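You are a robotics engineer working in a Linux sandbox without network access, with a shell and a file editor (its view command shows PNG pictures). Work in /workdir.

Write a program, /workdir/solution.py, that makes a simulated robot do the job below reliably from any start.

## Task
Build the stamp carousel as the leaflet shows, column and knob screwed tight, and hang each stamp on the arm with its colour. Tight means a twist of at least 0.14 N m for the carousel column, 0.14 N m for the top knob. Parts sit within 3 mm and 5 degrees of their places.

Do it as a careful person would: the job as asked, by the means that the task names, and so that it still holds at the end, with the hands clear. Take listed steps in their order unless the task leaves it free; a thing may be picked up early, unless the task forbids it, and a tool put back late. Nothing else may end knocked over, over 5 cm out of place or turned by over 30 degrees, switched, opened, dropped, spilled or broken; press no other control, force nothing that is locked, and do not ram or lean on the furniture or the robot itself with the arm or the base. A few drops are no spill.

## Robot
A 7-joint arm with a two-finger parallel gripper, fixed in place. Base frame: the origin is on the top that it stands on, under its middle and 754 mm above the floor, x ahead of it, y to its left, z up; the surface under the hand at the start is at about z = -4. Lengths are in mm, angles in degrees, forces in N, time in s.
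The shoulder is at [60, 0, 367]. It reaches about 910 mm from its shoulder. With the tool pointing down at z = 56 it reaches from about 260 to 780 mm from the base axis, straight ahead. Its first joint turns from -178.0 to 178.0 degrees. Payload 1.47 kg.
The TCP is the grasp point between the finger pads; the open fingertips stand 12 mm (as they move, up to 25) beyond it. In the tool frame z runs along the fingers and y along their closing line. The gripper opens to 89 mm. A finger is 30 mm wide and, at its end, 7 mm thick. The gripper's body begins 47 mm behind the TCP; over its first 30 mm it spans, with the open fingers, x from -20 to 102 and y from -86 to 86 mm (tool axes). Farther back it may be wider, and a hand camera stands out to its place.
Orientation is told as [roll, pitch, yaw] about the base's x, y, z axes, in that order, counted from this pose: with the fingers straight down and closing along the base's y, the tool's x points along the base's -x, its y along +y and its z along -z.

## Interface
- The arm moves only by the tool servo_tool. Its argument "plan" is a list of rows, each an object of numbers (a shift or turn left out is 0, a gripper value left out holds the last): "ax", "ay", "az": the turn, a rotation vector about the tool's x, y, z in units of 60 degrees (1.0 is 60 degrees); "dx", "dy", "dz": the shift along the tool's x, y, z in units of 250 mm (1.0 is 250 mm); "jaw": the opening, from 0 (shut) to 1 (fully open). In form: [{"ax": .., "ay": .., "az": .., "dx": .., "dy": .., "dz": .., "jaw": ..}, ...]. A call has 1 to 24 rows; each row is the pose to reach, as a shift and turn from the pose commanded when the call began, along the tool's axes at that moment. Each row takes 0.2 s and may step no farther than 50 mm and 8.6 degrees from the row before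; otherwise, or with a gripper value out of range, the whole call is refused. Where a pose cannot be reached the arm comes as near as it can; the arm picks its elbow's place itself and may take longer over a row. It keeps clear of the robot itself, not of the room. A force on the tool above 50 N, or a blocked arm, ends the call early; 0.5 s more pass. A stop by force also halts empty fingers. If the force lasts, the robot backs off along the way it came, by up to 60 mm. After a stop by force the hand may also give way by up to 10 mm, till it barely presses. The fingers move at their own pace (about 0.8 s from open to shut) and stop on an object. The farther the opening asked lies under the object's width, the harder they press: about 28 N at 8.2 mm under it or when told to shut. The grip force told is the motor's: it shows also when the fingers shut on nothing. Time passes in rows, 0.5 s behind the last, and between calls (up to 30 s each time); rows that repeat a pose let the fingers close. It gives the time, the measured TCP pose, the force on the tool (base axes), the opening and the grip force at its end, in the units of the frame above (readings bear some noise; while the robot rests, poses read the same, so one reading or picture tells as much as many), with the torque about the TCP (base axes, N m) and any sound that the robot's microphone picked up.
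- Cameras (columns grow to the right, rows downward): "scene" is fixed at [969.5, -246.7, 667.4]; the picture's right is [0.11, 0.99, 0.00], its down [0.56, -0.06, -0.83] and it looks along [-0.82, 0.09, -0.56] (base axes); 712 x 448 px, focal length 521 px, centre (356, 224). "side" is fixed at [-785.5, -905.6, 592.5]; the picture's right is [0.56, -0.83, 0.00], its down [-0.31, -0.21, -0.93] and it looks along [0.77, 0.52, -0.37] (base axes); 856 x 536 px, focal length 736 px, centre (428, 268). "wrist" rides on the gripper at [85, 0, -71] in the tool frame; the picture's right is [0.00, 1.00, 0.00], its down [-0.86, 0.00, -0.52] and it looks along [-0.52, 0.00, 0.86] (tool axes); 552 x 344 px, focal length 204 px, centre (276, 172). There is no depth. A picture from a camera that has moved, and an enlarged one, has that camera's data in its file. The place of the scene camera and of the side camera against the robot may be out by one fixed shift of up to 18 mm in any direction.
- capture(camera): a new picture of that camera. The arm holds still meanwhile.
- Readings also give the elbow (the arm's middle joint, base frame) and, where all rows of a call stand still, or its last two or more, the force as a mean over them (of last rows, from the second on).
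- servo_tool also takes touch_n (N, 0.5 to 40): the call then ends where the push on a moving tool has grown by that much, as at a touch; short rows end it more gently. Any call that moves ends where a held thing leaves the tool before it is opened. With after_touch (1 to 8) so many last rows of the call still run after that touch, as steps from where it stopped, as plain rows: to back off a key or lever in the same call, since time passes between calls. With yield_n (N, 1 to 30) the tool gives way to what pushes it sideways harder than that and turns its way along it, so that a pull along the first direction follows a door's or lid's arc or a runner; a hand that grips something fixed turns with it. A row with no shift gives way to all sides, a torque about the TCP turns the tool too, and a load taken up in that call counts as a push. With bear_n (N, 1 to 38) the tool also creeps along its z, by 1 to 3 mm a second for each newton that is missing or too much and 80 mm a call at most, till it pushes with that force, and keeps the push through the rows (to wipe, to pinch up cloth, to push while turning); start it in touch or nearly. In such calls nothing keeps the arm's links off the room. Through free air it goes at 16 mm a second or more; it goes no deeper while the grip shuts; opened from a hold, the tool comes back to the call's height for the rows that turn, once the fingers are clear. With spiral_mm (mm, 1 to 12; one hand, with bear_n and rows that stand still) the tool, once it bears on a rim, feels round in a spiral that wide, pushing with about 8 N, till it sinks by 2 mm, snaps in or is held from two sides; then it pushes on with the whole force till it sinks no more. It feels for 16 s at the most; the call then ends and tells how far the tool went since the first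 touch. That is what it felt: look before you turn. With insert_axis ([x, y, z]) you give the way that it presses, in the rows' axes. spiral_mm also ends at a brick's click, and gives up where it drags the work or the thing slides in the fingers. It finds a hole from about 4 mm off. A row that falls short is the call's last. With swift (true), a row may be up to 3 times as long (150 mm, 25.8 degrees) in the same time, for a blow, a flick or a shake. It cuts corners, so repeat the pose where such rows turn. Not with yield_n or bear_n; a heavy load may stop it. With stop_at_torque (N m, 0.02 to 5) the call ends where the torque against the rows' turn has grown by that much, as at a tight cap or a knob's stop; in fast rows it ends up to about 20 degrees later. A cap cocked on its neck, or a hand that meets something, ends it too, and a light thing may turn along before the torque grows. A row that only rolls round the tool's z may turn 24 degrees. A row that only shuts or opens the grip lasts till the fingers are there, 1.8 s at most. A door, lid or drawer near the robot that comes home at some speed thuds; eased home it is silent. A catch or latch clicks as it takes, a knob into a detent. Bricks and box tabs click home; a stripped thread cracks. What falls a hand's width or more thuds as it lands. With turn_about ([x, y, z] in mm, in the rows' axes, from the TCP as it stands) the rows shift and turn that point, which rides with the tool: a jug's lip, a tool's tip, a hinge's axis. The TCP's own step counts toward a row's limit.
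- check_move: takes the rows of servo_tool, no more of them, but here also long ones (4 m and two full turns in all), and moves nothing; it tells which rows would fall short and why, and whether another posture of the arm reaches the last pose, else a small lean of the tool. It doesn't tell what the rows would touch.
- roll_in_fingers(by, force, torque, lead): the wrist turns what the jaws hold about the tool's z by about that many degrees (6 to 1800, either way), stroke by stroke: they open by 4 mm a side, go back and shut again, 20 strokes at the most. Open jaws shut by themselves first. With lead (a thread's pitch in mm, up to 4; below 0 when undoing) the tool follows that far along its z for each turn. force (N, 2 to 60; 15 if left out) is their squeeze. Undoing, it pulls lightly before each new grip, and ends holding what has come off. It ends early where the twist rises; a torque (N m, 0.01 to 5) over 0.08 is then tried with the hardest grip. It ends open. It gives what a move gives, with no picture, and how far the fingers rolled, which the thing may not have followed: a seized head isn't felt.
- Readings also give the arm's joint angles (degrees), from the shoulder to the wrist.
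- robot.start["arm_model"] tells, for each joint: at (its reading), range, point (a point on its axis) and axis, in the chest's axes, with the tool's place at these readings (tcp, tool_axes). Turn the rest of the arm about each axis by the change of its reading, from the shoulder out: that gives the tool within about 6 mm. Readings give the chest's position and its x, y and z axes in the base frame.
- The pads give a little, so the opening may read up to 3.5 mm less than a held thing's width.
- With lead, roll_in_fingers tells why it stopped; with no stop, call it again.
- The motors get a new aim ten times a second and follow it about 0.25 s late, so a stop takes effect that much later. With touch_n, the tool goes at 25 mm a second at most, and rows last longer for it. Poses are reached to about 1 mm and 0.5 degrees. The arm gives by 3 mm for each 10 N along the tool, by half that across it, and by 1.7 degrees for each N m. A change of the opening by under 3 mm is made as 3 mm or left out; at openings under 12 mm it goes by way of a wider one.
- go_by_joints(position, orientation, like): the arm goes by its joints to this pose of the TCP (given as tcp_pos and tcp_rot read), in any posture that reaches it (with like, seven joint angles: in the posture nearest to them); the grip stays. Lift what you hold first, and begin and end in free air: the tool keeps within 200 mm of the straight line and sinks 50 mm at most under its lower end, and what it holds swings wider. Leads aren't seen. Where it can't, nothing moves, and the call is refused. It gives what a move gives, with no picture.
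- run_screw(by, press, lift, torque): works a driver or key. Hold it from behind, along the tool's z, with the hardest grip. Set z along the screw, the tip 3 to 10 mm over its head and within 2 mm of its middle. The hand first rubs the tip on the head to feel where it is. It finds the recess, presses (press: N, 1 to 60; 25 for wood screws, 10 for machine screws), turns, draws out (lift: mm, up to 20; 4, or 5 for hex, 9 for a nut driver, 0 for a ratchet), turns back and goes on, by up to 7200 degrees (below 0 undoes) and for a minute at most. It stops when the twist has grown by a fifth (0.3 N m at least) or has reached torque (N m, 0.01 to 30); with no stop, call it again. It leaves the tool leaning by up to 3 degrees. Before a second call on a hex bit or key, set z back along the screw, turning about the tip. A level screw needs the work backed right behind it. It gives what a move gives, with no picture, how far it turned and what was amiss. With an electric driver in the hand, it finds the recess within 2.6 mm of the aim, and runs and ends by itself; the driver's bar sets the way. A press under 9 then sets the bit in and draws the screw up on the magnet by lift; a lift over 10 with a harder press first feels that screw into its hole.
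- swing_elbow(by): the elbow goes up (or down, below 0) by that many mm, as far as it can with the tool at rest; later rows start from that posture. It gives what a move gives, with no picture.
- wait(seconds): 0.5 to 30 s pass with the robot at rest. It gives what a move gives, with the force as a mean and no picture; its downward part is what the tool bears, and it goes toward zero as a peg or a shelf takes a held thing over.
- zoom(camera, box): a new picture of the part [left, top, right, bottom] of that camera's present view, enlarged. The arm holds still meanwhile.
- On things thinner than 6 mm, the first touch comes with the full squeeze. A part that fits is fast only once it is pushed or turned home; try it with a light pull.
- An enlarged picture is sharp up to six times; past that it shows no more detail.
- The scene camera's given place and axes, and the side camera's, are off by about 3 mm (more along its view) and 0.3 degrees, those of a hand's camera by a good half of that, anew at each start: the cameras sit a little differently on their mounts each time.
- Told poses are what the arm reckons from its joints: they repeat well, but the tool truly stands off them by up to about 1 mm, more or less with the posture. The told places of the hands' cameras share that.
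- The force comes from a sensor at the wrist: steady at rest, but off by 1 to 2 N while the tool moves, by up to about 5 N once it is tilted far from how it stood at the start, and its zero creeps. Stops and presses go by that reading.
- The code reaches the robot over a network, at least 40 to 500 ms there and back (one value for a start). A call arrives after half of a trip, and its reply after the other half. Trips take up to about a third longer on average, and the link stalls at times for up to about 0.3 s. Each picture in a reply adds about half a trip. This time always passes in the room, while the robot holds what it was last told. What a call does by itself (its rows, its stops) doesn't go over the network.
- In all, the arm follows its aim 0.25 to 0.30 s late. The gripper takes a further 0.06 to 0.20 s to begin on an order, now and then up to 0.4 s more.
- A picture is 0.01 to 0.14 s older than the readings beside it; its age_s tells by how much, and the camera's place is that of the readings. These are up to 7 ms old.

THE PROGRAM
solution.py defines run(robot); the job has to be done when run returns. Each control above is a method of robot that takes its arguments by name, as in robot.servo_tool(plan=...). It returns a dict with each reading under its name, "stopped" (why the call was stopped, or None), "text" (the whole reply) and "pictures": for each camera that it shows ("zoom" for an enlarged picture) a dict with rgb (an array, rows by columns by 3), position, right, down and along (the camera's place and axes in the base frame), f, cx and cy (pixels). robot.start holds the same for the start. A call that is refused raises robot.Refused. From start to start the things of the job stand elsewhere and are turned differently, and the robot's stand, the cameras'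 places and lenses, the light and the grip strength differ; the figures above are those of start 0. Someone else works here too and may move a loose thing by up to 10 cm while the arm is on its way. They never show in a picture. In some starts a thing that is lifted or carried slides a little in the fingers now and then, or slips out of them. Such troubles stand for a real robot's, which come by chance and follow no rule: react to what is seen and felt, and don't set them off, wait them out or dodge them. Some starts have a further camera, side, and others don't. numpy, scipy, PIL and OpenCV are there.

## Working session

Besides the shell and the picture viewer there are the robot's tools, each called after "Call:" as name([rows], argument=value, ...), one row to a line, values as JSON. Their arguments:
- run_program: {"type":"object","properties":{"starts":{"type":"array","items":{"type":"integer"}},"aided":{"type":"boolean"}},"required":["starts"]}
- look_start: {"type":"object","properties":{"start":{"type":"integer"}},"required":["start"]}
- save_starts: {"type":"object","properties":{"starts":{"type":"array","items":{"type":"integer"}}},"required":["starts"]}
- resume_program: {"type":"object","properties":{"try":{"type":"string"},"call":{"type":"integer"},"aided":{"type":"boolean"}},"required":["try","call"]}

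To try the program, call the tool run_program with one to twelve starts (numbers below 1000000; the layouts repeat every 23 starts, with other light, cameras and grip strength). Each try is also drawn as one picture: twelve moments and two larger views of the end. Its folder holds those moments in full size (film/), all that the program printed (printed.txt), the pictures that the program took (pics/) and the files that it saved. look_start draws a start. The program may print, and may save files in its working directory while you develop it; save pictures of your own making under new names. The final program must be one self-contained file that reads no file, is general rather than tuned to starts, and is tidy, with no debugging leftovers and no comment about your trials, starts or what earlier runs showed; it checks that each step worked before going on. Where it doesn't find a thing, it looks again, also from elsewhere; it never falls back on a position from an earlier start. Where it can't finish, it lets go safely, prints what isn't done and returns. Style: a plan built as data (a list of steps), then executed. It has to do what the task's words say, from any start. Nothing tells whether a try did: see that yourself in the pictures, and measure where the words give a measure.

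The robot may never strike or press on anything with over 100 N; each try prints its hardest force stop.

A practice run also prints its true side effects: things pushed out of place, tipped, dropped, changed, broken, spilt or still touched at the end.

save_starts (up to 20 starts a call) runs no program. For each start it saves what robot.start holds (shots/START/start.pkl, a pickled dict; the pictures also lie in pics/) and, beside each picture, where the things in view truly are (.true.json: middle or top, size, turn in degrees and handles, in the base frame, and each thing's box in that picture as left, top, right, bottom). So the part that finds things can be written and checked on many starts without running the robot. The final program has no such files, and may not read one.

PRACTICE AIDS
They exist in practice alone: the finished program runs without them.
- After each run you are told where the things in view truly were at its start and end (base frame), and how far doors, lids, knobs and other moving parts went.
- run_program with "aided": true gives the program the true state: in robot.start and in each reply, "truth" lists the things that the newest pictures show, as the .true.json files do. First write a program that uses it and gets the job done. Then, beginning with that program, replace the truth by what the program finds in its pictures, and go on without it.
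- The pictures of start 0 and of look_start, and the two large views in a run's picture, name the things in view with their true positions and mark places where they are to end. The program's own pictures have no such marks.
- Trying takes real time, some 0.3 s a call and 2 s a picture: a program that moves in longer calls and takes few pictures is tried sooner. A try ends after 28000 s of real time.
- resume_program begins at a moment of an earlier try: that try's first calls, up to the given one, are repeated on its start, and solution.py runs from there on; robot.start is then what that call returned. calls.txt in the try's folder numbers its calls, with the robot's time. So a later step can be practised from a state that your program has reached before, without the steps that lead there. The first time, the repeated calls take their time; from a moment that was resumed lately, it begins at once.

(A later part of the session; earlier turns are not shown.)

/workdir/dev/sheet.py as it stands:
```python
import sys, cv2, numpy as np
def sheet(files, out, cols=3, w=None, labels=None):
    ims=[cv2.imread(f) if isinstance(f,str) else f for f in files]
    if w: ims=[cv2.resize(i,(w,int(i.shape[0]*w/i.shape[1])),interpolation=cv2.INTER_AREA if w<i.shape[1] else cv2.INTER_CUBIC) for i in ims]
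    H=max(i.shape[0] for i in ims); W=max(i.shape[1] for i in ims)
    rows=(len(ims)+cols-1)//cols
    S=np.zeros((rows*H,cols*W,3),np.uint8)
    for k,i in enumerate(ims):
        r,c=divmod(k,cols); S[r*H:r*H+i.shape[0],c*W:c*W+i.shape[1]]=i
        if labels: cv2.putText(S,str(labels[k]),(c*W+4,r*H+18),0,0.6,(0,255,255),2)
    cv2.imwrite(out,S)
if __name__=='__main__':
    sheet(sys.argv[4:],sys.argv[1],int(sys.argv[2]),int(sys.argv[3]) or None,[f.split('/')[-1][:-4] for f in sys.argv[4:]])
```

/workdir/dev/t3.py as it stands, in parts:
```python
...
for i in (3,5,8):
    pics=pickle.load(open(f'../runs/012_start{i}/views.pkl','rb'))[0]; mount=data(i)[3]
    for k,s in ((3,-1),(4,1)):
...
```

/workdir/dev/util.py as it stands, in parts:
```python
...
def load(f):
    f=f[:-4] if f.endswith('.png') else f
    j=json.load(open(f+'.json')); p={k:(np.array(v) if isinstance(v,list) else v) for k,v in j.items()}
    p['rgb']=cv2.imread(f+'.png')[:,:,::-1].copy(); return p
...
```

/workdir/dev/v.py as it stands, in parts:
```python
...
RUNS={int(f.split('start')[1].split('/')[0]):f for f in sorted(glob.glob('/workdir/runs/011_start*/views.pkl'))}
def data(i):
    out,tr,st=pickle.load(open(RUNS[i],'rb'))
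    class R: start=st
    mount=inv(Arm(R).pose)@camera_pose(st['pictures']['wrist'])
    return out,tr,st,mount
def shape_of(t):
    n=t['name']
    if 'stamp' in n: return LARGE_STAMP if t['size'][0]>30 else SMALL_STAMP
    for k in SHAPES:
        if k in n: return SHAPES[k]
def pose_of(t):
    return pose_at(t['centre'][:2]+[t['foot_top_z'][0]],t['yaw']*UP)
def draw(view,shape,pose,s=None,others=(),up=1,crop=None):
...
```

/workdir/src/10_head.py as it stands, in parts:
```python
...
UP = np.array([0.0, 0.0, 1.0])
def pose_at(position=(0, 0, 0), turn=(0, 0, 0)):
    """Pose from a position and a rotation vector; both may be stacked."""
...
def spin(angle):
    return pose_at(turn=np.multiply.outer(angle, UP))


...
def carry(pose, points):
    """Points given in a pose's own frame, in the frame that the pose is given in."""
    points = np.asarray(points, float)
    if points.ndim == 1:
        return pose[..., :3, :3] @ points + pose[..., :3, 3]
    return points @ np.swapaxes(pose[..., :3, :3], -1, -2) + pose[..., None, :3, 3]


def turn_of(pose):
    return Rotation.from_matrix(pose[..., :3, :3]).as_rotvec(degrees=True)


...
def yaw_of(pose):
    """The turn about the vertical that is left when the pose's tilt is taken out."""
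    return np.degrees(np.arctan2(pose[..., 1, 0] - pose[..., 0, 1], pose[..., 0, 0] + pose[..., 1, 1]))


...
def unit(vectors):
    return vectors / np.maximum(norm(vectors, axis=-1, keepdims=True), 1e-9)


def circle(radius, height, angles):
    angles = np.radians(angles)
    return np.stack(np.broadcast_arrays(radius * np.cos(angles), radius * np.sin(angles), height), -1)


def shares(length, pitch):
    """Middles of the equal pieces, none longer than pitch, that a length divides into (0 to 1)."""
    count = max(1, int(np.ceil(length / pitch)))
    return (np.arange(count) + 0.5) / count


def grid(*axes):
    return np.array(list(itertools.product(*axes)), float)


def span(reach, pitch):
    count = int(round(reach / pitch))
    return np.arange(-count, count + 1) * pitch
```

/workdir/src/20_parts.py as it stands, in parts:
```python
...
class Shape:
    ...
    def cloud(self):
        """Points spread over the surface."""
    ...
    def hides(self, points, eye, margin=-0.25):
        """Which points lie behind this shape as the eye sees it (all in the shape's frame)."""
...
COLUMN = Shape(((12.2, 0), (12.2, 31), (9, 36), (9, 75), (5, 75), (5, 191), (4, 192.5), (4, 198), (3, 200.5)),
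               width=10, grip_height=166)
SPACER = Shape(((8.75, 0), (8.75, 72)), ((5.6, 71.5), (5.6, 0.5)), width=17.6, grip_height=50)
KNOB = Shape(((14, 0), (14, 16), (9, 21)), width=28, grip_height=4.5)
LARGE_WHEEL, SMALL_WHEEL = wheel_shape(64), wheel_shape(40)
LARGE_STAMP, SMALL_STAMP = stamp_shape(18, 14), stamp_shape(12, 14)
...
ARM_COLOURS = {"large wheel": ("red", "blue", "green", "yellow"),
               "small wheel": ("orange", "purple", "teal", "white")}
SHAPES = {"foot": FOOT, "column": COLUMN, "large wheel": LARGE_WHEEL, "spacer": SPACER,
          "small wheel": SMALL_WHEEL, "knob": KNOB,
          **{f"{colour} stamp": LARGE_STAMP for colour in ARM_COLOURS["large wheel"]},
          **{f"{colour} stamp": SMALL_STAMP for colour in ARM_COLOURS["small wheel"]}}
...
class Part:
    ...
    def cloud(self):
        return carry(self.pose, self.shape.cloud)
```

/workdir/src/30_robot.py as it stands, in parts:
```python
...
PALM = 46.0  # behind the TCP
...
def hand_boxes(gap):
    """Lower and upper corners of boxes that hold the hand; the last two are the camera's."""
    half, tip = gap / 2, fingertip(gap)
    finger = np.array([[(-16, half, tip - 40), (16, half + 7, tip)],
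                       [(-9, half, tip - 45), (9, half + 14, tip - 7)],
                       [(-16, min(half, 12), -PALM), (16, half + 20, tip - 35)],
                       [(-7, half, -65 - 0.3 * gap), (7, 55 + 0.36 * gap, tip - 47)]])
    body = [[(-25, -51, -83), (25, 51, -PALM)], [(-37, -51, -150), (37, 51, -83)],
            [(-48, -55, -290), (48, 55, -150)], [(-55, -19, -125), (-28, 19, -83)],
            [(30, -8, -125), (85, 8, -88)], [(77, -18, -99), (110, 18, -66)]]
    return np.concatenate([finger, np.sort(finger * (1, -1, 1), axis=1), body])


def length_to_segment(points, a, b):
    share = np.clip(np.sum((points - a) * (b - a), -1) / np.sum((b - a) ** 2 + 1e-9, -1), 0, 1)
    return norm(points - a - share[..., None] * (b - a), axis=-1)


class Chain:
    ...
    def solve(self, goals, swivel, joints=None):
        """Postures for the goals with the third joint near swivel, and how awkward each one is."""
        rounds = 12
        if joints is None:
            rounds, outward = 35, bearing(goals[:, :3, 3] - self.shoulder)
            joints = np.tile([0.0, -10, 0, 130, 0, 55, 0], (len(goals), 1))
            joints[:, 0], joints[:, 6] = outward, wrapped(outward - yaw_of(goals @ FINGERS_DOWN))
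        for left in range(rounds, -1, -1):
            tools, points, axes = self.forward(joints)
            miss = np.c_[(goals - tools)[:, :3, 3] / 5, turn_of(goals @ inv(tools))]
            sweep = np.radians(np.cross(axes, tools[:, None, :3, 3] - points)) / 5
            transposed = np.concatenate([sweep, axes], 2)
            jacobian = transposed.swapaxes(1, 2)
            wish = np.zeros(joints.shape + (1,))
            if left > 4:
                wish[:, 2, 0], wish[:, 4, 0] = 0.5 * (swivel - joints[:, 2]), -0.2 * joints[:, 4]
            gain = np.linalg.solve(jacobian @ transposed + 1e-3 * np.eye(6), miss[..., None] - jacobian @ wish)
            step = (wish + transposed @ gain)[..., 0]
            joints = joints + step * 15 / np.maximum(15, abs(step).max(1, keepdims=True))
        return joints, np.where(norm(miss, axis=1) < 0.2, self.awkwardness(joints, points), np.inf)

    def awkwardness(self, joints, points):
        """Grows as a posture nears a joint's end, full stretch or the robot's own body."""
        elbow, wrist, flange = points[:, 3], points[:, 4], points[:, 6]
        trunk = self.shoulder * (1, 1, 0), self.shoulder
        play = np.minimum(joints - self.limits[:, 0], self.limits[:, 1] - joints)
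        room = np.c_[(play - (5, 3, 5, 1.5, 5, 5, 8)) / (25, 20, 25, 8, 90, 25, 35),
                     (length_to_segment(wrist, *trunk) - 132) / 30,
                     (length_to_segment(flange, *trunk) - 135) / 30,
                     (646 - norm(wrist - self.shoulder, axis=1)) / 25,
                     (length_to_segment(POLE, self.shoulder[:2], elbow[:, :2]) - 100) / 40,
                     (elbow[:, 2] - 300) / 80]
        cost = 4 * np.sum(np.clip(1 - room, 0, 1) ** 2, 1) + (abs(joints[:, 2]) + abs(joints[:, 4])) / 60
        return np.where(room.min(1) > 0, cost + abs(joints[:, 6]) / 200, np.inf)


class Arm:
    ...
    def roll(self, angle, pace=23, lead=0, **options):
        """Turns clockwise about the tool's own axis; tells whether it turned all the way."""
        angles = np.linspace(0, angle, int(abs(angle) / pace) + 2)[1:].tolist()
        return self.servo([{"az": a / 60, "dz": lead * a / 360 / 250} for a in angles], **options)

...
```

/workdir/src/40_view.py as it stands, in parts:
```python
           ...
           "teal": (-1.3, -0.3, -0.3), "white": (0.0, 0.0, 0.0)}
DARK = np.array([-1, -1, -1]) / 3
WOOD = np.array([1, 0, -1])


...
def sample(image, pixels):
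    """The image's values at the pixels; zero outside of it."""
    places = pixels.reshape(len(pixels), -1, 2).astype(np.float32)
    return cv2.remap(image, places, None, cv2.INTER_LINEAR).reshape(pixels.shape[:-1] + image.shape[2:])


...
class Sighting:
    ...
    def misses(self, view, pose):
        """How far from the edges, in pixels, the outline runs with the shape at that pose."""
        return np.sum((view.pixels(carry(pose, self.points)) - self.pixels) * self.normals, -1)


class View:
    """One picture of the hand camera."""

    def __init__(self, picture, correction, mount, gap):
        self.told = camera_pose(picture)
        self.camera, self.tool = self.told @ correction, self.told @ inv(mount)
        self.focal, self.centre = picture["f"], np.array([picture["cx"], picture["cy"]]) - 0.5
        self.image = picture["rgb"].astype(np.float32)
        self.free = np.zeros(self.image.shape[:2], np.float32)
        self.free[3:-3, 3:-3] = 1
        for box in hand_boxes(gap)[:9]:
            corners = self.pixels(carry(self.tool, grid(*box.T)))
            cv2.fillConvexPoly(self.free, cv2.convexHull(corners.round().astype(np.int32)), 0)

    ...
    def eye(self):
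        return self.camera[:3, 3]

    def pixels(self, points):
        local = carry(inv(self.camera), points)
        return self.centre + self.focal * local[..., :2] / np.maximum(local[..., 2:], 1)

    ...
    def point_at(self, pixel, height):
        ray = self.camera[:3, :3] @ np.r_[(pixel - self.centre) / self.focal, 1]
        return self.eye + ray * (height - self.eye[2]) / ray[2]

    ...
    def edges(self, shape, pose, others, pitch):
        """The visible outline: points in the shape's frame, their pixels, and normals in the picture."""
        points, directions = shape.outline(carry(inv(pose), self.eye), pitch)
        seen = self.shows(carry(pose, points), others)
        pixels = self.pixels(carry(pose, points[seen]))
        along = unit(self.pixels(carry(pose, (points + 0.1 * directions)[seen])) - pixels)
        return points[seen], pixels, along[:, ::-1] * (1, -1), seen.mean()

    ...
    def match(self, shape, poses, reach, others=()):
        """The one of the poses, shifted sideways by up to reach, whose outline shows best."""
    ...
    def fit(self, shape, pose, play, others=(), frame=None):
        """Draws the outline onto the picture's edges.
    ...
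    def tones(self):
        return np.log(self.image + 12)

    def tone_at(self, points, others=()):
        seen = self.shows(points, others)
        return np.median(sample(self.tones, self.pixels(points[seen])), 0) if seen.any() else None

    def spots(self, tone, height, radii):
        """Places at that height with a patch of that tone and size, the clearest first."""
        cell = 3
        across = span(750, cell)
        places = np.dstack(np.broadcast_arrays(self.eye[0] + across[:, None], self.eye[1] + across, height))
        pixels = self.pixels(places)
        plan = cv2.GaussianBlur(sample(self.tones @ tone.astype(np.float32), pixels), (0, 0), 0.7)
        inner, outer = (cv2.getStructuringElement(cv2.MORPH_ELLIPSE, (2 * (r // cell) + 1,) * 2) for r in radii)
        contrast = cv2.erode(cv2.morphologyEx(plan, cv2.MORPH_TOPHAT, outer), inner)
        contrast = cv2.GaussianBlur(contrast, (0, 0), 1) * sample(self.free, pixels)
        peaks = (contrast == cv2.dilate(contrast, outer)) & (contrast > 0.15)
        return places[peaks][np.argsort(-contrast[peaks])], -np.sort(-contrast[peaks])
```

View /workdir/dev/a.png

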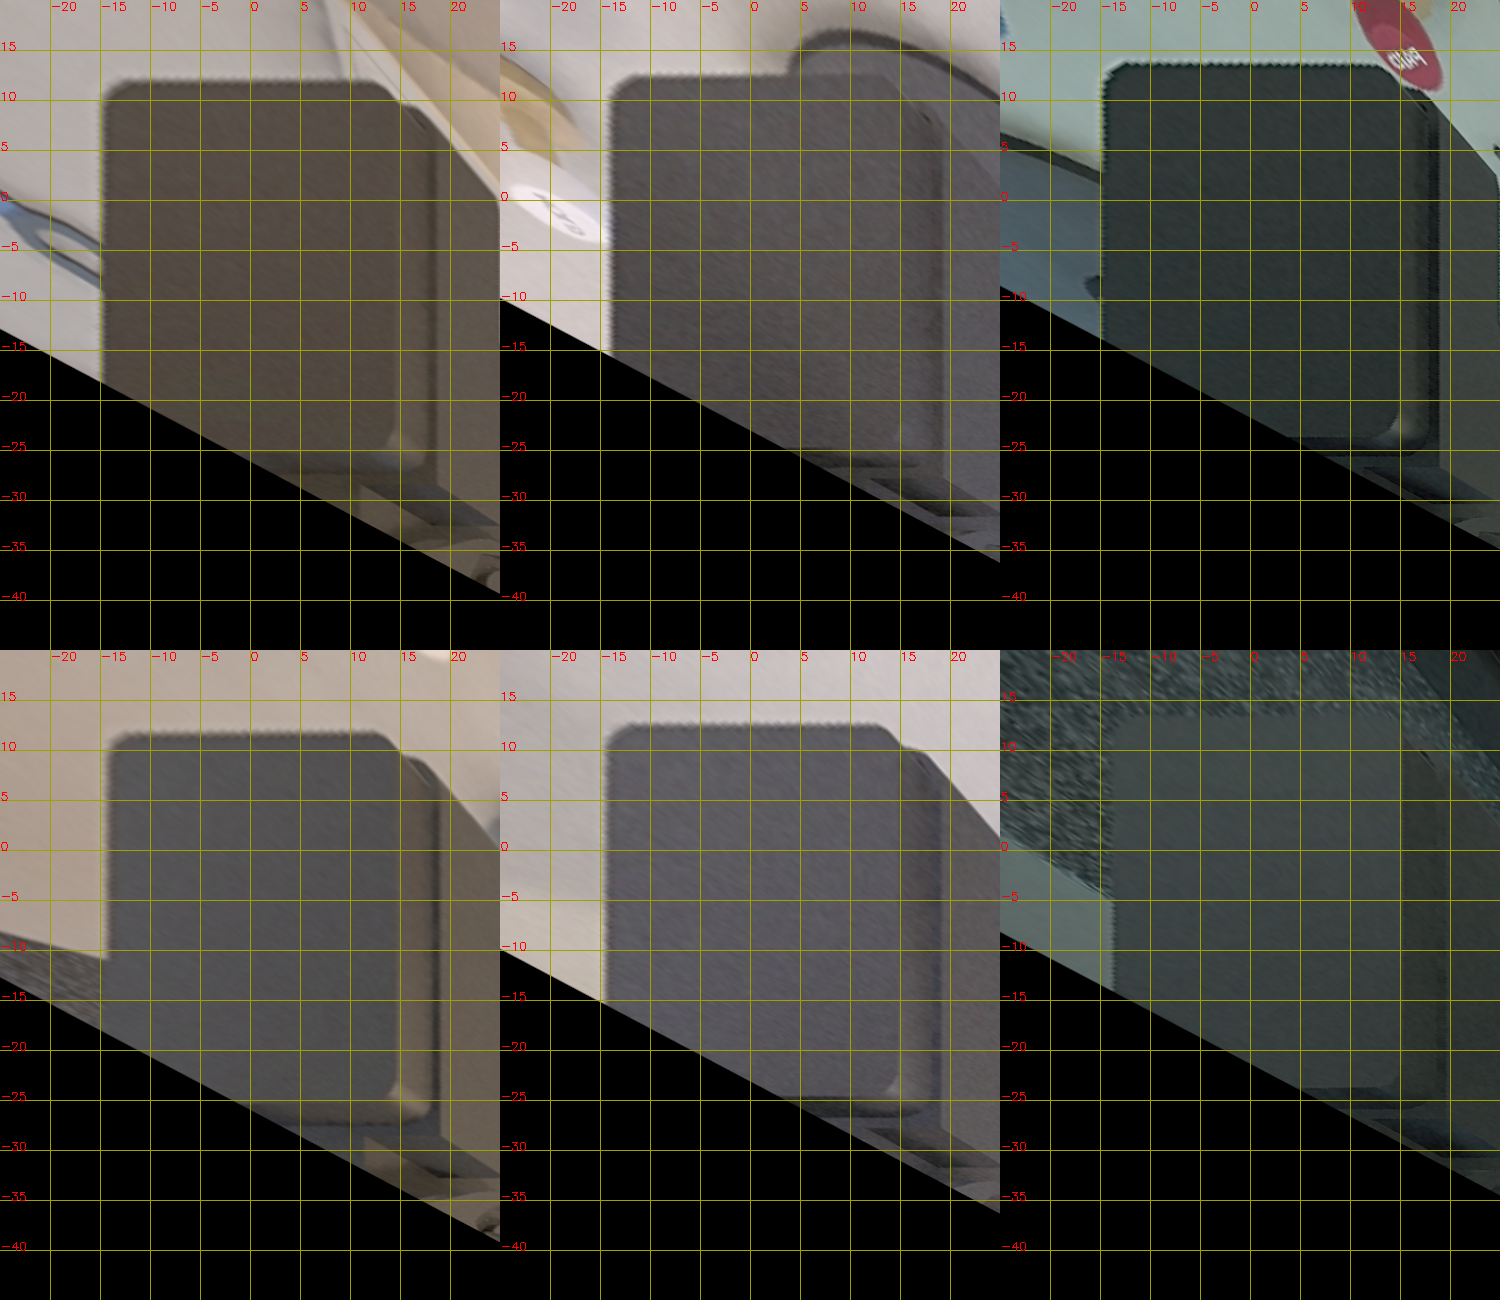

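```bash
cd /workdir && python3 - <<'EOF'
import re
p='src/30_robot.py'; s=open(p).read()
s=s.replace('''def length_to_segment''','''class OpenFingers:
    """The edges of the fully open fingers that the hand camera sees against the background."""

    middle = np.zeros(3)
    EDGES = np.array([[(-11, 44.4, 12.3), (11, 44.4, 12.3)], [(-14.5, 44.4, -22), (-14.5, 44.4, 9)],
                      [(16, 51.4, -6), (16, 51.4, 8)]])

    def outline(self, eye, pitch):
        start, end = np.r_[self.EDGES, self.EDGES * (1, -1, 1)].swapaxes(0, 1)
        points = start + np.multiply.outer(shares(40, pitch), end - start)
        return points.reshape(-1, 3), np.tile(unit(end - start), (len(points), 1))


def length_to_segment''',1)
s=s.replace("self.awkwardness(joints, points)","self.awkwardness(joints, points, axes)").replace("def awkwardness(self, joints, points)","def awkwardness(self, joints, points, axes)")
s=s.replace("        trunk = self.shoulder","        housing = elbow + 30 * (unit(wrist - elbow) - axes[:, 3])\n        trunk = self.shoulder")
s=s.replace("elbow[:, :2]) - 100) / 40","housing[:, :2]) - 125) / 45")
open(p,'w').write(s)
p='src/40_view.py'; s=open(p).read()
s=s.replace("def __init__(self, picture, correction, mount, gap):","def __init__(self, picture, correction, mount, hand):").replace("for box in hand_boxes(gap)[:9]:","for box in hand:")
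open(p,'w').write(s)
EOF
cd dev; cat > t4.py <<'EOF'
from v import *
CAL=pickle.load(open('cal.pkl','rb')); ims=[]
DZ={2:1.1,3:-.9,5:2.1,8:4.9,12:.4}; F=OpenFingers(); M=[]
for i in (2,3,5,8,12):
    pics=pickle.load(open(f'../runs/012_start{i}/views.pkl','rb'))[0]; mount=data(i)[3]
    C=mount@CAL[i]@inv(mount); print(i,'j7',C[:3,3]-DZ[i]*UP,turn_of(C))
    for k in (2,5):
        v=View(pics[k][1],np.eye(4),mount,())
        p=v.match(F,v.tool@pose_at(grid([0],[0],span(6,2))),6)
        s=v.fit(F,p,np.array([3,3,3,.1,.1,.1]),frame=v.camera); C=inv(s.pose)@v.tool
        print('     ',C[:3,3],turn_of(C),round(s.quality,2)); m=s.misses(v,s.pose)
        M.append([np.median(m[(abs(s.points[:,1]-sg*e[0][1])<.01)&((abs(s.points[:,0]-e[0][0])<.01)|(abs(s.points[:,2]-e[0][2])<.01))]) for sg in (1,-1) for e in F.EDGES])
        if i==3: ims.append(draw(v,F,s.pose,s,up=2))
print(np.array(M)); sheet(ims,'a.png',1)
EOF
python3 t4.py
```

```text
2 j7 [ 2.98  1.1  -1.08] [-0.16  0.01 -0.01]
      [3.21 1.26 1.6 ] [-0.04  0.    0.03] 0.99
      [3.22 1.27 1.68] [-0.03  0.    0.02] 0.92
3 j7 [1.43 1.21 1.27] [ 0.02  0.25 -0.02]
      [ 1.67  1.12 -0.13] [ 0.02  0.   -0.01] 0.9
      [ 1.7   1.14 -0.07] [0.01 0.01 0.  ] 0.95
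5 j7 [ 0.73  1.4  -1.91] [-0.    0.13 -0.02]
      [0.57 1.48 2.05] [ 0.03  0.01 -0.02] 0.99
      [0.56 1.49 2.07] [ 0.03  0.   -0.02] 0.95
8 j7 [-1.2   2.03 -4.8 ] [ 0.21  0.06 -0.  ]
      [-1.44  1.85  3.73] [0.01 0.   0.  ] 0.98
      [-1.45  1.85  3.68] [-0.    0.    0.01] 0.72
12 j7 [ 2.48  2.29 -0.33] [-0.09  0.05 -0.01]
      [2.26 2.43 0.33] [-0.03  0.01  0.02] 0.98
      [2.3  2.43 0.42] [-0.02  0.01  0.01] 0.96
[[-0.13  0.33 -0.16 -0.17  0.13 -0.02]
 [-0.08  0.42 -0.07 -0.14 -0.04  0.15]
 [ 0.1   0.34 -0.4   0.12 -0.06 -0.11]
 [ 0.02  0.45 -0.17  0.02 -0.19  0.13]
 [ 0.18  0.21 -0.36  0.14 -0.18 -0.02]
 [ 0.17  0.15 -0.34  0.16 -0.21 -0.02]
 [ 0.04  0.05 -0.09  0.04 -0.01  0.01]
 [-0.23 -0.07  0.15 -0.04  0.05  0.02]
 [-0.1   0.28 -0.03 -0.12 -0.11  0.18]
 [-0.04  0.46 -0.14 -0.06 -0.24  0.2 ]]
```

```bash
cd /workdir/dev; cat > t5.py <<'EOF'
from v import *
CAL=pickle.load(open('cal.pkl','rb')); H=hand_boxes(88.8)[:9]
K={'foot':(DARK,10,(48,81),['foot']),'hub':(DARK,14,(6,27),['wheel','knob']),'stamp':(WOOD,12,(4,30),['stamp']),'board':(WOOD,12,(21,45),['spacer'])}
for i in sorted(RUNS):
    out,tr,st,mount=data(i); vs=[View(o[2],CAL.get(i,np.eye(4)),mount,H) for o in out if o[0]=='wide']; line=f'{i:2d} '
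    for k,(tone,h,rad,names) in K.items():
        T=np.array([t['centre'][:2] for t in tr if any(n in t['name'] for n in names)]); best=np.zeros(len(T)); cnt=np.zeros(len(T),int); fp=[]; rank=np.full(len(T),99)
        for v in vs:
            P,c=v.spots(tone,h-4,rad); r=norm(P[:,:2]-(60,0),axis=1); m=(r<900)&(r>120)&(norm(P[:,:2]-v.eye[:2],axis=1)<520); P,c=P[m],c[m]
            for n,(p,cc) in enumerate(zip(P,c)):
                d=norm(T-p[:2],axis=1)
                if d.min()<(90 if k=='board' else 15): j=d.argmin(); best[j]=max(best[j],cc); cnt[j]+=1; rank[j]=min(rank[j],n)
                else: fp.append(cc)
        line+=f'| {k} min {best.min():.2f} n{cnt.min()} rank {rank.max():2d} fp {len(fp):3d} >{(np.array(fp)>best.min()).sum():2d} '
    print(line)
EOF
time python3 t5.py
```

```text
 0 | foot min 0.51 n38 rank  1 fp  10 > 8 | hub min 0.75 n2 rank  3 fp 165 >10 | stamp min 0.43 n1 rank  3 fp  24 > 8 | board min 0.45 n4 rank  0 fp   0 > 0 
 1 | foot min 0.17 n37 rank  4 fp  15 >11 | hub min 0.67 n3 rank  1 fp 170 >25 | stamp min 0.00 n0 rank 99 fp  26 >26 | board min 0.35 n4 rank  0 fp   0 > 0 
 2 | foot min 0.00 n0 rank 99 fp  14 >14 | hub min 0.62 n1 rank  3 fp 151 >20 | stamp min 0.23 n1 rank  6 fp  32 >23 | board min 0.35 n3 rank  0 fp   0 > 0 
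 3 | foot min 0.00 n0 rank 99 fp  10 >10 | hub min 0.56 n2 rank  3 fp 147 >33 | stamp min 0.34 n1 rank  7 fp  36 >18 | board min 0.43 n4 rank  0 fp   0 > 0 
 4 | foot min 0.34 n8 rank  2 fp   7 > 5 | hub min 0.75 n3 rank  2 fp 140 >14 | stamp min 0.34 n1 rank  6 fp  31 >12 | board min 0.39 n5 rank  0 fp   0 > 0 
 5 | foot min 0.00 n0 rank 99 fp   8 > 8 | hub min 0.85 n3 rank  5 fp 161 >33 | stamp min 0.00 n0 rank 99 fp  38 >38 | board min 0.33 n5 rank  0 fp   1 > 0 
 6 | foot min 0.43 n42 rank  0 fp  34 > 3 | hub min 0.72 n3 rank  4 fp 176 >18 | stamp min 0.35 n1 rank  5 fp  34 >19 | board min 0.38 n3 rank  0 fp   0 > 0 
 7 | foot min 0.16 n29 rank  1 fp  21 > 8 | hub min 0.68 n1 rank  3 fp 150 >21 | stamp min 0.43 n2 rank  4 fp  33 >15 | board min 0.40 n4 rank  0 fp   2 > 0 
 8 | foot min 0.79 n70 rank  0 fp  15 > 0 | hub min 0.82 n2 rank  2 fp 168 >17 | stamp min 0.00 n0 rank 99 fp  76 >76 | board min 0.41 n1 rank  0 fp   8 > 0 
 9 | foot min 0.17 n44 rank  2 fp  12 > 9 | hub min 0.77 n3 rank  3 fp 186 >32 | stamp min 0.00 n0 rank 99 fp  36 >36 | board min 0.38 n4 rank  0 fp   2 > 0 
12 | foot min 0.00 n0 rank 99 fp  12 >12 | hub min 0.60 n2 rank  4 fp 159 >31 | stamp min 0.35 n1 rank  6 fp  35 >17 | board min 0.42 n4 rank  0 fp   1 > 0 
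14 | foot min 0.32 n101 rank  2 fp  18 > 7 | hub min 0.75 n2 rank  3 fp 157 >15 | stamp min 0.39 n1 rank  6 fp  36 >15 | board min 0.41 n3 rank  0 fp   0 > 0 
real	0m13.106s
user	0m13.379s
sys	0m0.321s
```

```bash
cd /workdir/dev; cat > t6.py <<'EOF'
from v import *
import collections
CAL=pickle.load(open('cal.pkl','rb')); H=hand_boxes(88.8)[:9]; rng=np.random.default_rng(0)
S=collections.defaultdict(list); COL=[]; bad=[]
NAMES={v:k for k,v in SHAPES.items()}
for i in sorted(RUNS):
    out,tr,st,mount=data(i)
    for o in out:
        if o[0]!='zoom' or shape_of(o[3]) is None: continue
        t=o[3]; sh=shape_of(t); P=pose_of(t); v=View(o[2],CAL.get(i,np.eye(4)),mount,H)
        share=v.edges(sh,P,(),3)[3]
        if share<.7: continue
        G=pose_at(P[:3,3]+np.r_[rng.uniform(-8,8,2),0]); t0=time.time()
        def find(sh):
            c=G@spin(np.arange(0,90,3.) if sh.seat else np.zeros(1))
            return v.fit(sh,v.match(sh,c,12),np.array([3,3,3,.3,.3,3]))
        s=find(sh); dt=time.time()-t0
        alt={LARGE_STAMP:SMALL_STAMP,SMALL_STAMP:LARGE_STAMP,LARGE_WHEEL:KNOB,SMALL_WHEEL:KNOB,KNOB:SMALL_STAMP,SPACER:COLUMN,COLUMN:SPACER}.get(sh)
        qa=find(alt).quality if alt else 0
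        e=norm((s.pose-P)[:2,3]); S[NAMES[sh]].append((s.quality,qa,s.quality-qa,e,(s.pose-P)[2,3],abs((yaw_of(s.pose)-t['yaw']+45)%90-45) if sh.seat else 0,dt))
        if e>5 or s.quality<.6 or qa>s.quality: bad.append((draw(v,sh,s.pose,s,up=2,crop=25),f'{i} {s.quality:.2f} {qa:.2f} {e:.0f}'))
        if 'stamp' in t['name'] or sh.seat: COL.append((i,t,s.pose,o[2]))
for k,a in S.items(): a=np.array(a); print(k,len(a)); print(np.percentile(a,[0,10,50,100],axis=0))
pickle.dump(COL,open('col.pkl','wb'))
print(len(bad)); sheet([cv2.resize(b[0],None,fx=300/max(b[0].shape),fy=300/max(b[0].shape)) for b in bad[:30]],'a.png',6,None,[b[1] for b in bad[:30]])
EOF
time python3 t6.py
```

```text
yellow stamp 95
[[ 0.71  0.27  0.19  0.25 -4.94  0.    0.03]
 [ 0.76  0.34  0.25  0.77 -4.05  0.    0.03]
 [ 0.83  0.48  0.35  1.52 -2.99  0.    0.03]
 [ 1.    0.71  0.57  3.57 -0.1   0.    0.04]]
white stamp 95
[[ 0.51  0.32  0.05  0.34 -4.52  0.    0.03]
 [ 0.77  0.39  0.28  0.7  -3.82  0.    0.03]
 [ 0.85  0.47  0.38  1.53 -2.7   0.    0.03]
 [ 1.    0.67  0.51  4.97  1.49  0.    0.04]]
foot 24
[[ 0.9   0.    0.9   0.3  -2.34  0.    0.03]
 [ 0.9   0.    0.9   0.43 -1.59  0.    0.03]
 [ 0.93  0.    0.93  1.29  0.09  0.    0.03]
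 [ 0.99  0.    0.99  2.58  4.52  0.    0.04]]
small wheel 24
[[ 0.91  0.3   0.38  0.54 -5.08  0.03  0.3 ]
 [ 0.92  0.38  0.39  0.63 -3.88  0.05  0.3 ]
 [ 0.94  0.42  0.51  1.5  -2.38  0.27  0.32]
 [ 0.96  0.57  0.62  3.4   2.09  0.51  0.36]]
large wheel 24
[[ 0.9   0.3   0.36  0.53 -5.29  0.05  0.32]
 [ 0.92  0.35  0.38  0.79 -3.97  0.06  0.33]
 [ 0.95  0.5   0.45  1.66 -2.33  0.19  0.35]
 [ 0.97  0.58  0.65  2.86  1.54  0.62  0.36]]
spacer 23
[[ 0.66  0.22  0.32  0.18 -0.1   0.    0.03]
 [ 0.67  0.26  0.35  0.89  0.08  0.    0.03]
 [ 0.76  0.32  0.44  2.08  0.91  0.    0.03]
 [ 0.85  0.43  0.55  3.87  2.64  0.    0.03]]
column 20
[[ 0.64  0.27  0.12  0.77 -3.25  0.    0.03]
 [ 0.67  0.35  0.2   1.01 -1.57  0.    0.03]
 [ 0.73  0.45  0.26  1.95 -0.67  0.    0.03]
 [ 0.91  0.62  0.5   7.91  0.56  0.    0.04]]
knob 21
[[ 0.45  0.22  0.05  0.45 -4.04  0.    0.02]
 [ 0.68  0.24  0.29  0.6  -3.81  0.    0.03]
 [ 0.93  0.28  0.65  1.63 -3.11  0.    0.03]
 [ 1.    0.62  0.72  4.15 -0.24  0.    0.03]]
6
real	0m35.245s
user	0m35.303s
sys	0m0.919s
```

View /workdir/dev/a.png

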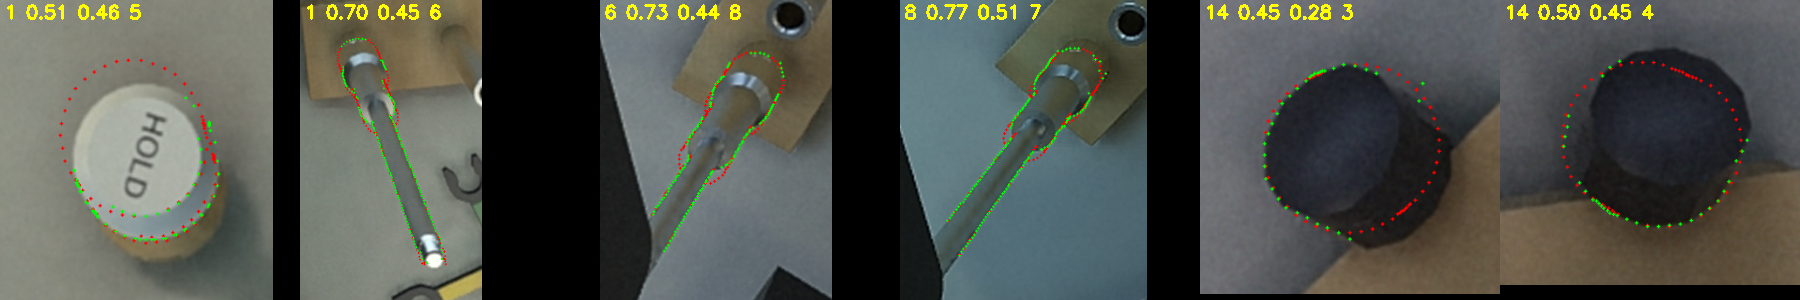

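```bash
cd /workdir/dev; cat > t7.py <<'EOF'
from v import *
CAL=pickle.load(open('cal.pkl','rb')); H=hand_boxes(88.8)[:9]; ims=[]
for i,ks in ((5,(0,1,2)),(1,(0,1)),(8,(2,3)),(9,(2,))):
    out,tr,st,mount=data(i); vs=[View(o[2],CAL.get(i,np.eye(4)),mount,H) for o in out if o[0]=='wide']
    for k in ks:
        v=vs[k]; im=v.image[:,:,::-1].copy(); im[...,2]+=40*(1-v.free); im=cv2.resize(im.clip(0,255).astype(np.uint8),None,fx=1.5,fy=1.5,interpolation=cv2.INTER_CUBIC)
        for p in v.spots(WOOD,8,(4,30))[0]: cv2.circle(im,tuple((v.pixels(p)*1.5).astype(int).tolist()),12,(0,255,0),1)
        ims.append(im)
sheet(ims,'b.png',2)
EOF
python3 t7.py
```

```text
(no output)
```

View /workdir/dev/b.png

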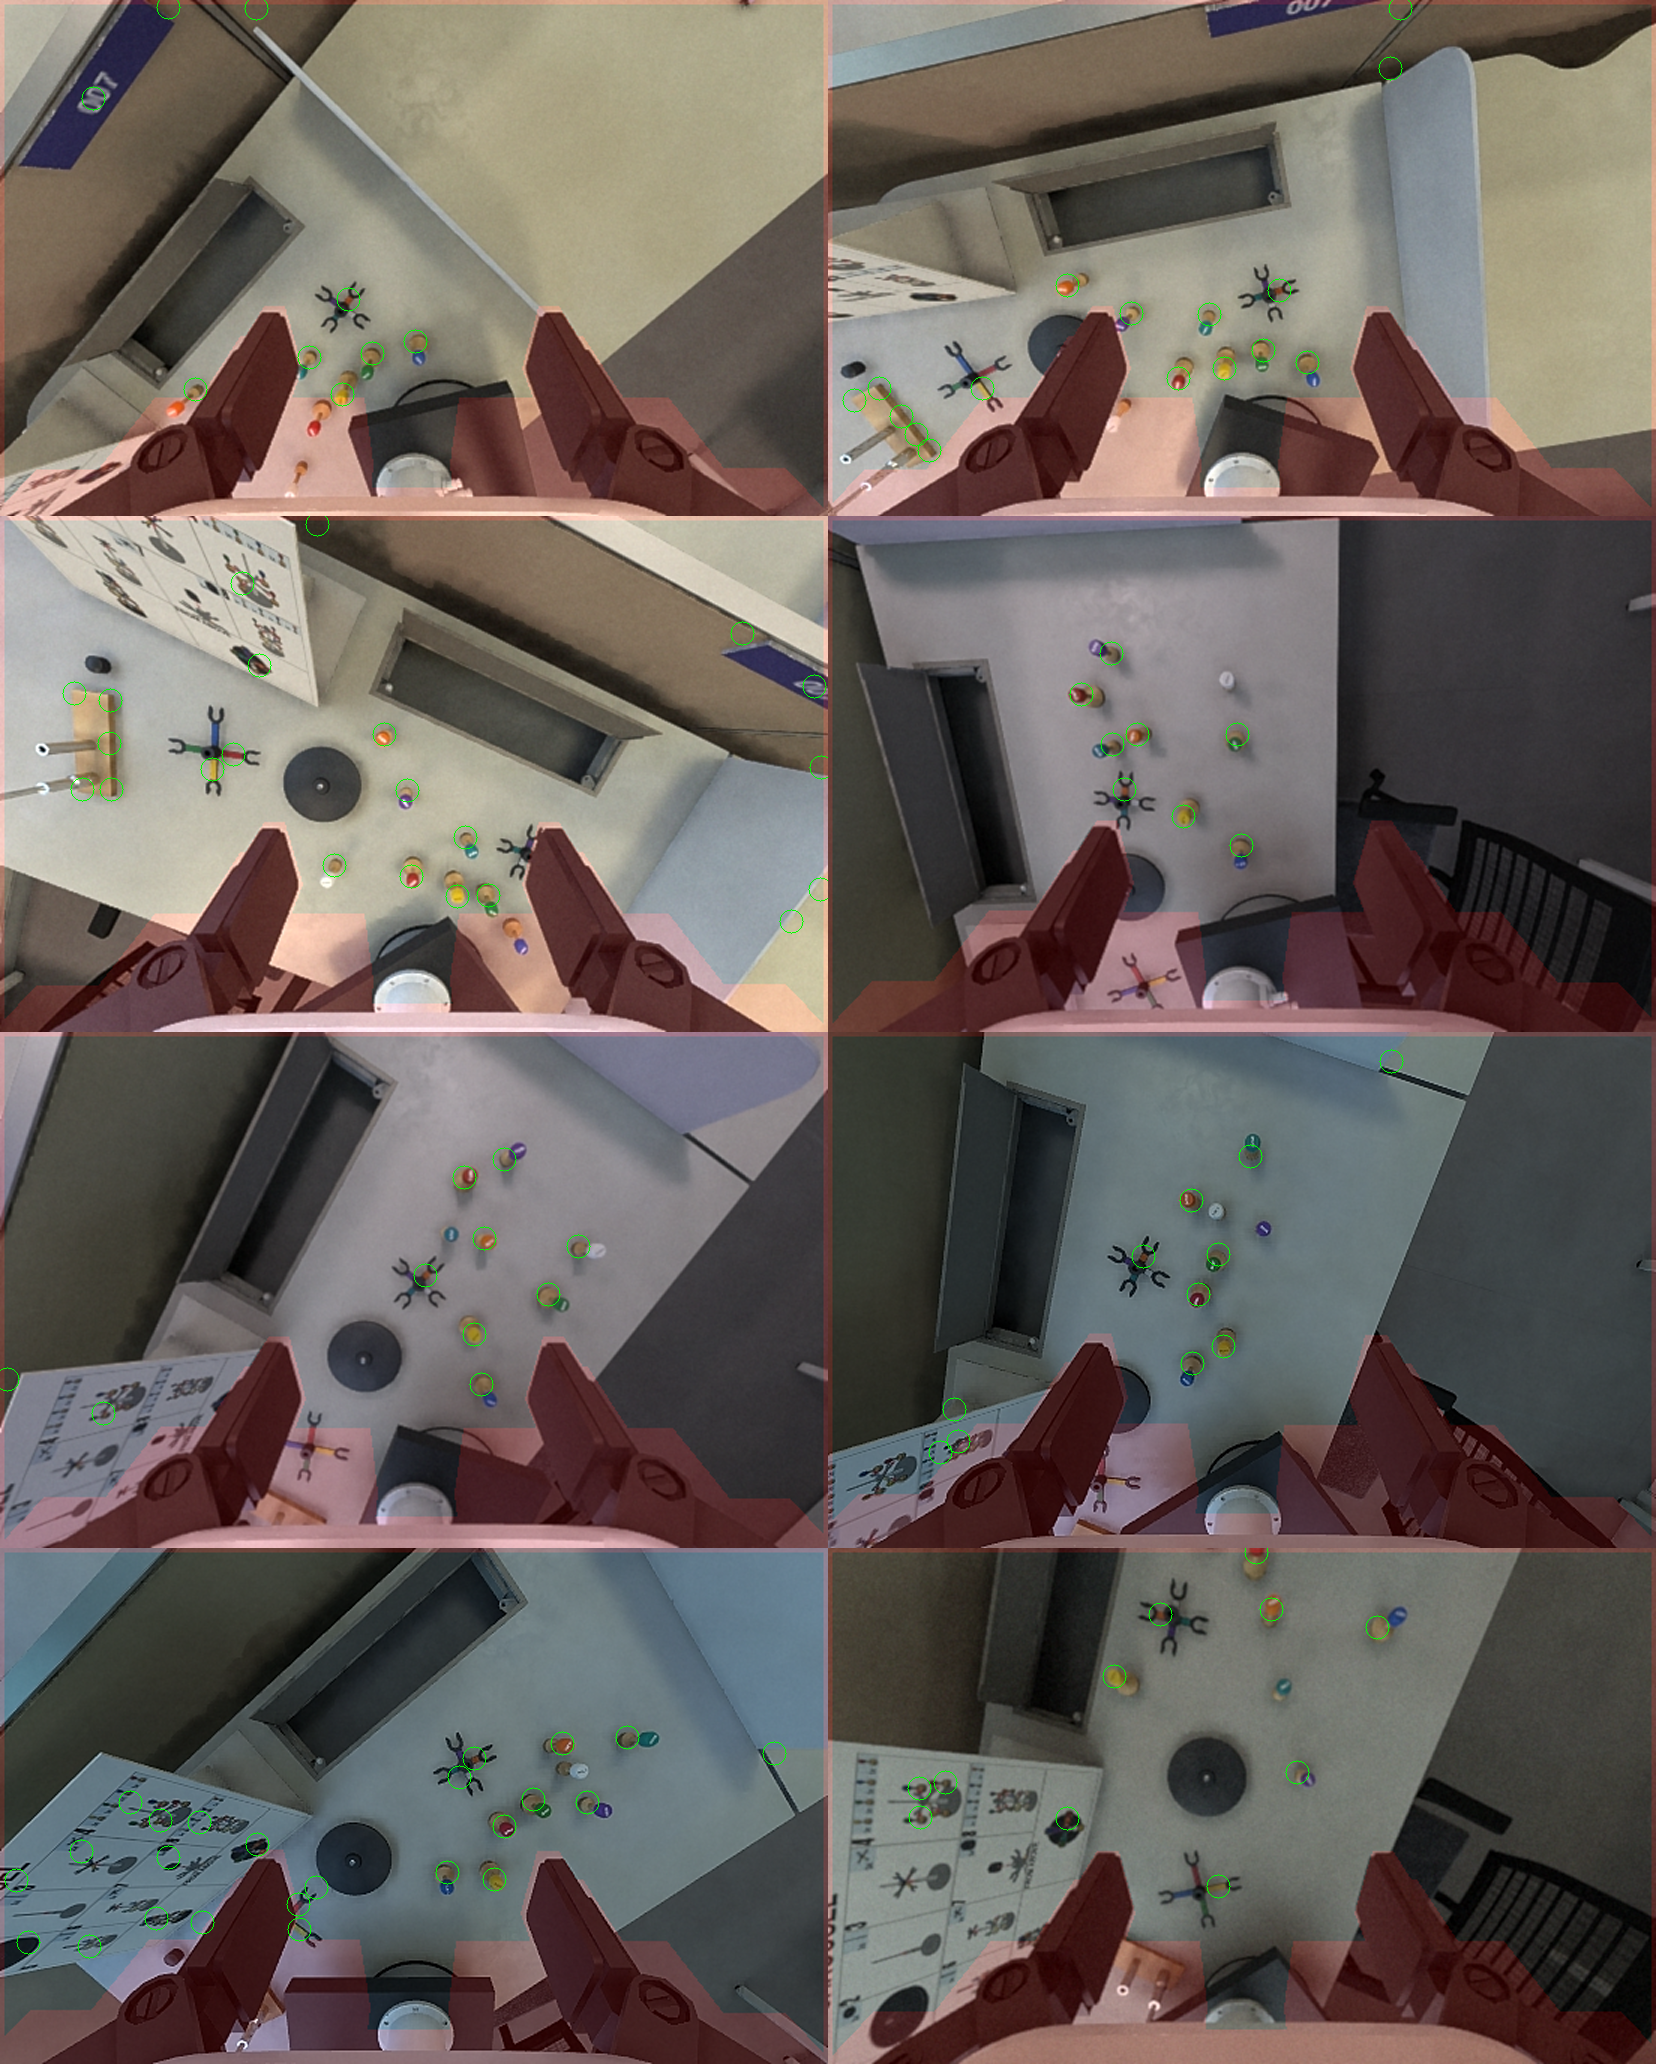

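```bash
cd /workdir && python3 - <<'EOF'
p='src/30_robot.py'; s=open(p).read()
s=s.replace("(-16, min(half, 12), -PALM)","(-16, half, -PALM)")
open(p,'w').write(s)
p='src/40_view.py'; s=open(p).read()
a=s.index("    def spots(")
s=s[:a]+'''    def spots(self, contrast, height, radius):
        """Places at that height with a patch of that size that stands out all round, clearest first."""
        cell = radius / 4
        across = span(560, cell)
        places = np.dstack(np.broadcast_arrays(self.eye[0] + across[:, None], self.eye[1] + across, height))
        pixels = self.pixels(places)
        plan = sample(self.tones, np.clip(pixels, 0, np.array(self.free.shape[::-1]) - 1))
        inner, outer = cv2.GaussianBlur(plan, (0, 0), 1.6), cv2.GaussianBlur(plan, (0, 0), 0.5)
        ring = circle(6.4, 0, np.arange(0, 360, 30))[:, :2].round().astype(int)
        score = np.quantile([contrast(inner - np.roll(outer, step, (0, 1))) for step in ring], 0.4, axis=0)
        peaks = (score == cv2.dilate(score, np.ones((7, 7)))) & (score * sample(self.free, pixels) > 0.1)
        return places[peaks][np.argsort(-score[peaks])], -np.sort(-score[peaks])


'''
s=s.replace('''DARK = np.array([-1, -1, -1]) / 3
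WOOD = np.array([1, 0, -1])
''','''

def darker(tones):
    return -tones.max(-1) / 3


def more_vivid(tones):
    return np.ptp(tones, axis=-1) / 2


def warmer(tones):
    return (tones[..., 0] - tones[..., 2]) / 2
''')
open(p,'w').write(s)
EOF
cd dev; cat > t5.py <<'EOF'
from v import *
CAL=pickle.load(open('cal.pkl','rb')); H=hand_boxes(88.8)[:9]
K={'foot':(darker,10,60,['foot']),'hub':(darker,14,14,['wheel','knob']),'stamp':(more_vivid,35,16,['stamp']),'board':(warmer,12,40,['spacer'])}
for i in sorted(RUNS):
    out,tr,st,mount=data(i); vs=[View(o[2],CAL.get(i,np.eye(4)),mount,H) for o in out if o[0]=='wide']; line=f'{i:2d} '
    for k,(tone,h,rad,names) in K.items():
        T=np.array([t['centre'][:2]+[-4] for t in tr if any(n in t['name'] for n in names)]); best=np.zeros(len(T)); cnt=np.zeros(len(T),int); fp=[]; rank=np.full(len(T),99); err=[]
        for v in vs:
            P,c=v.spots(tone,h-4,rad); r=norm(P[:,:2]-(60,0),axis=1); m=(r<900)&(r>120); P,c=P[m],c[m]; nf=0
            for n,(p,cc) in enumerate(zip(P,c)):
                d=np.min([norm((T-v.point_at(v.pixels(p),hh-4))[:,:2],axis=1) for hh in ((12,35,60) if k=='stamp' else (h,))],0)
                if d.min()<(90 if k=='board' else 40 if k=='foot' else 15): j=d.argmin(); best[j]=max(best[j],cc); cnt[j]+=1; rank[j]=min(rank[j],nf); err.append(d.min())
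                else: fp.append(cc); nf+=1
        line+=f'| {k} min {best.min():.2f} n{cnt.min()} rk {rank.max():2d} e{max(err+[0]):2.0f} fp {len(fp):3d} >{(np.array(fp)>best.min()).sum():2d} '
    print(line)
EOF
time python3 t5.py
cat > t8.py <<'EOF'
from v import *
CAL=pickle.load(open('cal.pkl','rb')); H=hand_boxes(88.8)[:9]; M={i:data(i)[3] for i in RUNS}
COL=pickle.load(open('col.pkl','rb')); im=np.full((800,1600,3),255,np.uint8); import collections; D=collections.defaultdict(list)
def put(c,x0,big,rgb):
    a=(c[0]-c[1])/2**.5; b=(c[0]+c[1]-2*c[2])/6**.5
    cv2.circle(im,(int(x0+400+a*280),int(450-b*280)),5 if big else 3,tuple(int(min(255,150*np.exp(x))) for x in c[::-1]),1 if big else -1)
for i,t,P,pic in COL:
    v=View(pic,CAL.get(i,np.eye(4)),M[i],H); sh=shape_of(t)
    desk=v.tone_at(P[:3,3]+circle(sh.radius+12 if not sh.seat else sh.seat*.6,0,np.arange(0,360,10)))
    if sh.seat:
        P=P@spin(90*round((t['yaw']-yaw_of(P))/90))
        for k,n in enumerate(ARM_COLOURS[t['name']]):
            pts=grid(np.linspace(15,sh.seat-16,6),(-2,0,2),[4.2]); pts=carry(spin(90*k),pts); pts=pts[~sh.hides(pts,carry(inv(P),v.eye),1)]
            c=v.tone_at(carry(P,pts)) if len(pts) else None
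            if c is not None: put(c-desk,800,sh.seat>50,0); D[n].append(c-desk)
    else:
        pts=sh.cloud[sh.cloud[:,2]>51]*(.8,.8,1)
        c=v.tone_at(carry(P,pts))
        if c is not None: put(c-desk,0,sh.radius>15,0)
for x in (400,1200): cv2.drawMarker(im,(x,450),(0,0,0))
cv2.imwrite('a.png',im)
for n,a in D.items(): print(n,np.median(a,0),np.std(a,0))
EOF
python3 t8.py
```

```text
 0 | foot min 0.32 n5 rk  0 e32 fp  47 > 3 | hub min 0.28 n2 rk  5 e15 fp 251 >24 | stamp min 0.18 n2 rk  1 e15 fp  62 >10 | board min 0.23 n7 rk  0 e61 fp  14 > 3 
 1 | foot min 0.25 n3 rk  0 e18 fp  43 >11 | hub min 0.23 n3 rk  4 e12 fp 256 >35 | stamp min 0.17 n2 rk  3 e10 fp  40 >12 | board min 0.18 n5 rk  0 e58 fp  13 > 2 
 2 | foot min 0.29 n4 rk  0 e26 fp  45 > 6 | hub min 0.22 n1 rk 12 e14 fp 325 >56 | stamp min 0.15 n2 rk  1 e13 fp  43 >15 | board min 0.19 n4 rk  0 e56 fp  14 > 0 
 3 | foot min 0.25 n4 rk  0 e27 fp  36 >13 | hub min 0.19 n2 rk  8 e 9 fp 269 >75 | stamp min 0.15 n3 rk  4 e10 fp  96 >24 | board min 0.22 n7 rk  0 e66 fp  13 > 0 
 4 | foot min 0.29 n2 rk  0 e14 fp  39 > 4 | hub min 0.28 n3 rk  2 e15 fp 293 >33 | stamp min 0.15 n3 rk  2 e10 fp  62 >19 | board min 0.19 n7 rk  0 e59 fp  10 > 0 
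 5 | foot min 0.28 n2 rk  0 e11 fp  57 > 4 | hub min 0.28 n1 rk 13 e14 fp 302 >50 | stamp min 0.23 n4 rk  2 e12 fp 111 >15 | board min 0.19 n8 rk  0 e80 fp  22 > 5 
 6 | foot min 0.27 n4 rk  0 e33 fp  50 > 5 | hub min 0.25 n2 rk  5 e14 fp 344 >51 | stamp min 0.17 n2 rk  2 e12 fp 110 >20 | board min 0.19 n5 rk  0 e59 fp  20 > 3 
 7 | foot min 0.25 n5 rk  0 e27 fp  44 > 3 | hub min 0.23 n1 rk 12 e 8 fp 313 >56 | stamp min 0.19 n2 rk  0 e12 fp  82 >13 | board min 0.21 n5 rk  0 e63 fp  16 > 1 
 8 | foot min 0.30 n2 rk  0 e15 fp  50 > 4 | hub min 0.31 n2 rk  4 e13 fp 298 >19 | stamp min 0.17 n2 rk  0 e14 fp  92 >13 | board min 0.23 n3 rk  0 e59 fp  17 > 1 
 9 | foot min 0.29 n4 rk  0 e22 fp  41 > 3 | hub min 0.26 n3 rk  9 e10 fp 277 >36 | stamp min 0.16 n2 rk  2 e10 fp  59 >16 | board min 0.19 n8 rk  0 e62 fp  13 > 1 
12 | foot min 0.26 n5 rk  0 e30 fp  45 > 5 | hub min 0.19 n2 rk 15 e13 fp 264 >80 | stamp min 0.18 n3 rk  3 e12 fp 114 >19 | board min 0.22 n7 rk  0 e61 fp  13 > 1 
14 | foot min 0.30 n5 rk  0 e20 fp  45 > 6 | hub min 0.26 n2 rk  2 e 8 fp 254 >32 | stamp min 0.18 n3 rk  0 e 9 fp  79 >10 | board min 0.20 n5 rk  0 e77 fp  17 > 3 
orange [ 0.27 -0.29 -0.9 ] [0.09 0.1  0.12]
purple [-0.35 -0.63  0.  ] [0.07 0.06 0.06]
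teal [-1.09 -0.24 -0.15] [0.17 0.15 0.12]
white [0.26 0.32 0.34] [0.09 0.09 0.08]
red [ 0.   -0.92 -0.9 ] [0.08 0.11 0.13]
blue [-0.95 -0.52  0.06] [0.15 0.1  0.08]
green [-0.92 -0.25 -0.72] [0.11 0.06 0.09]
yellow [ 0.24  0.08 -1.01] [0.06 0.06 0.1 ]
real	0m11.691s
user	0m11.714s
sys	0m0.239s
```

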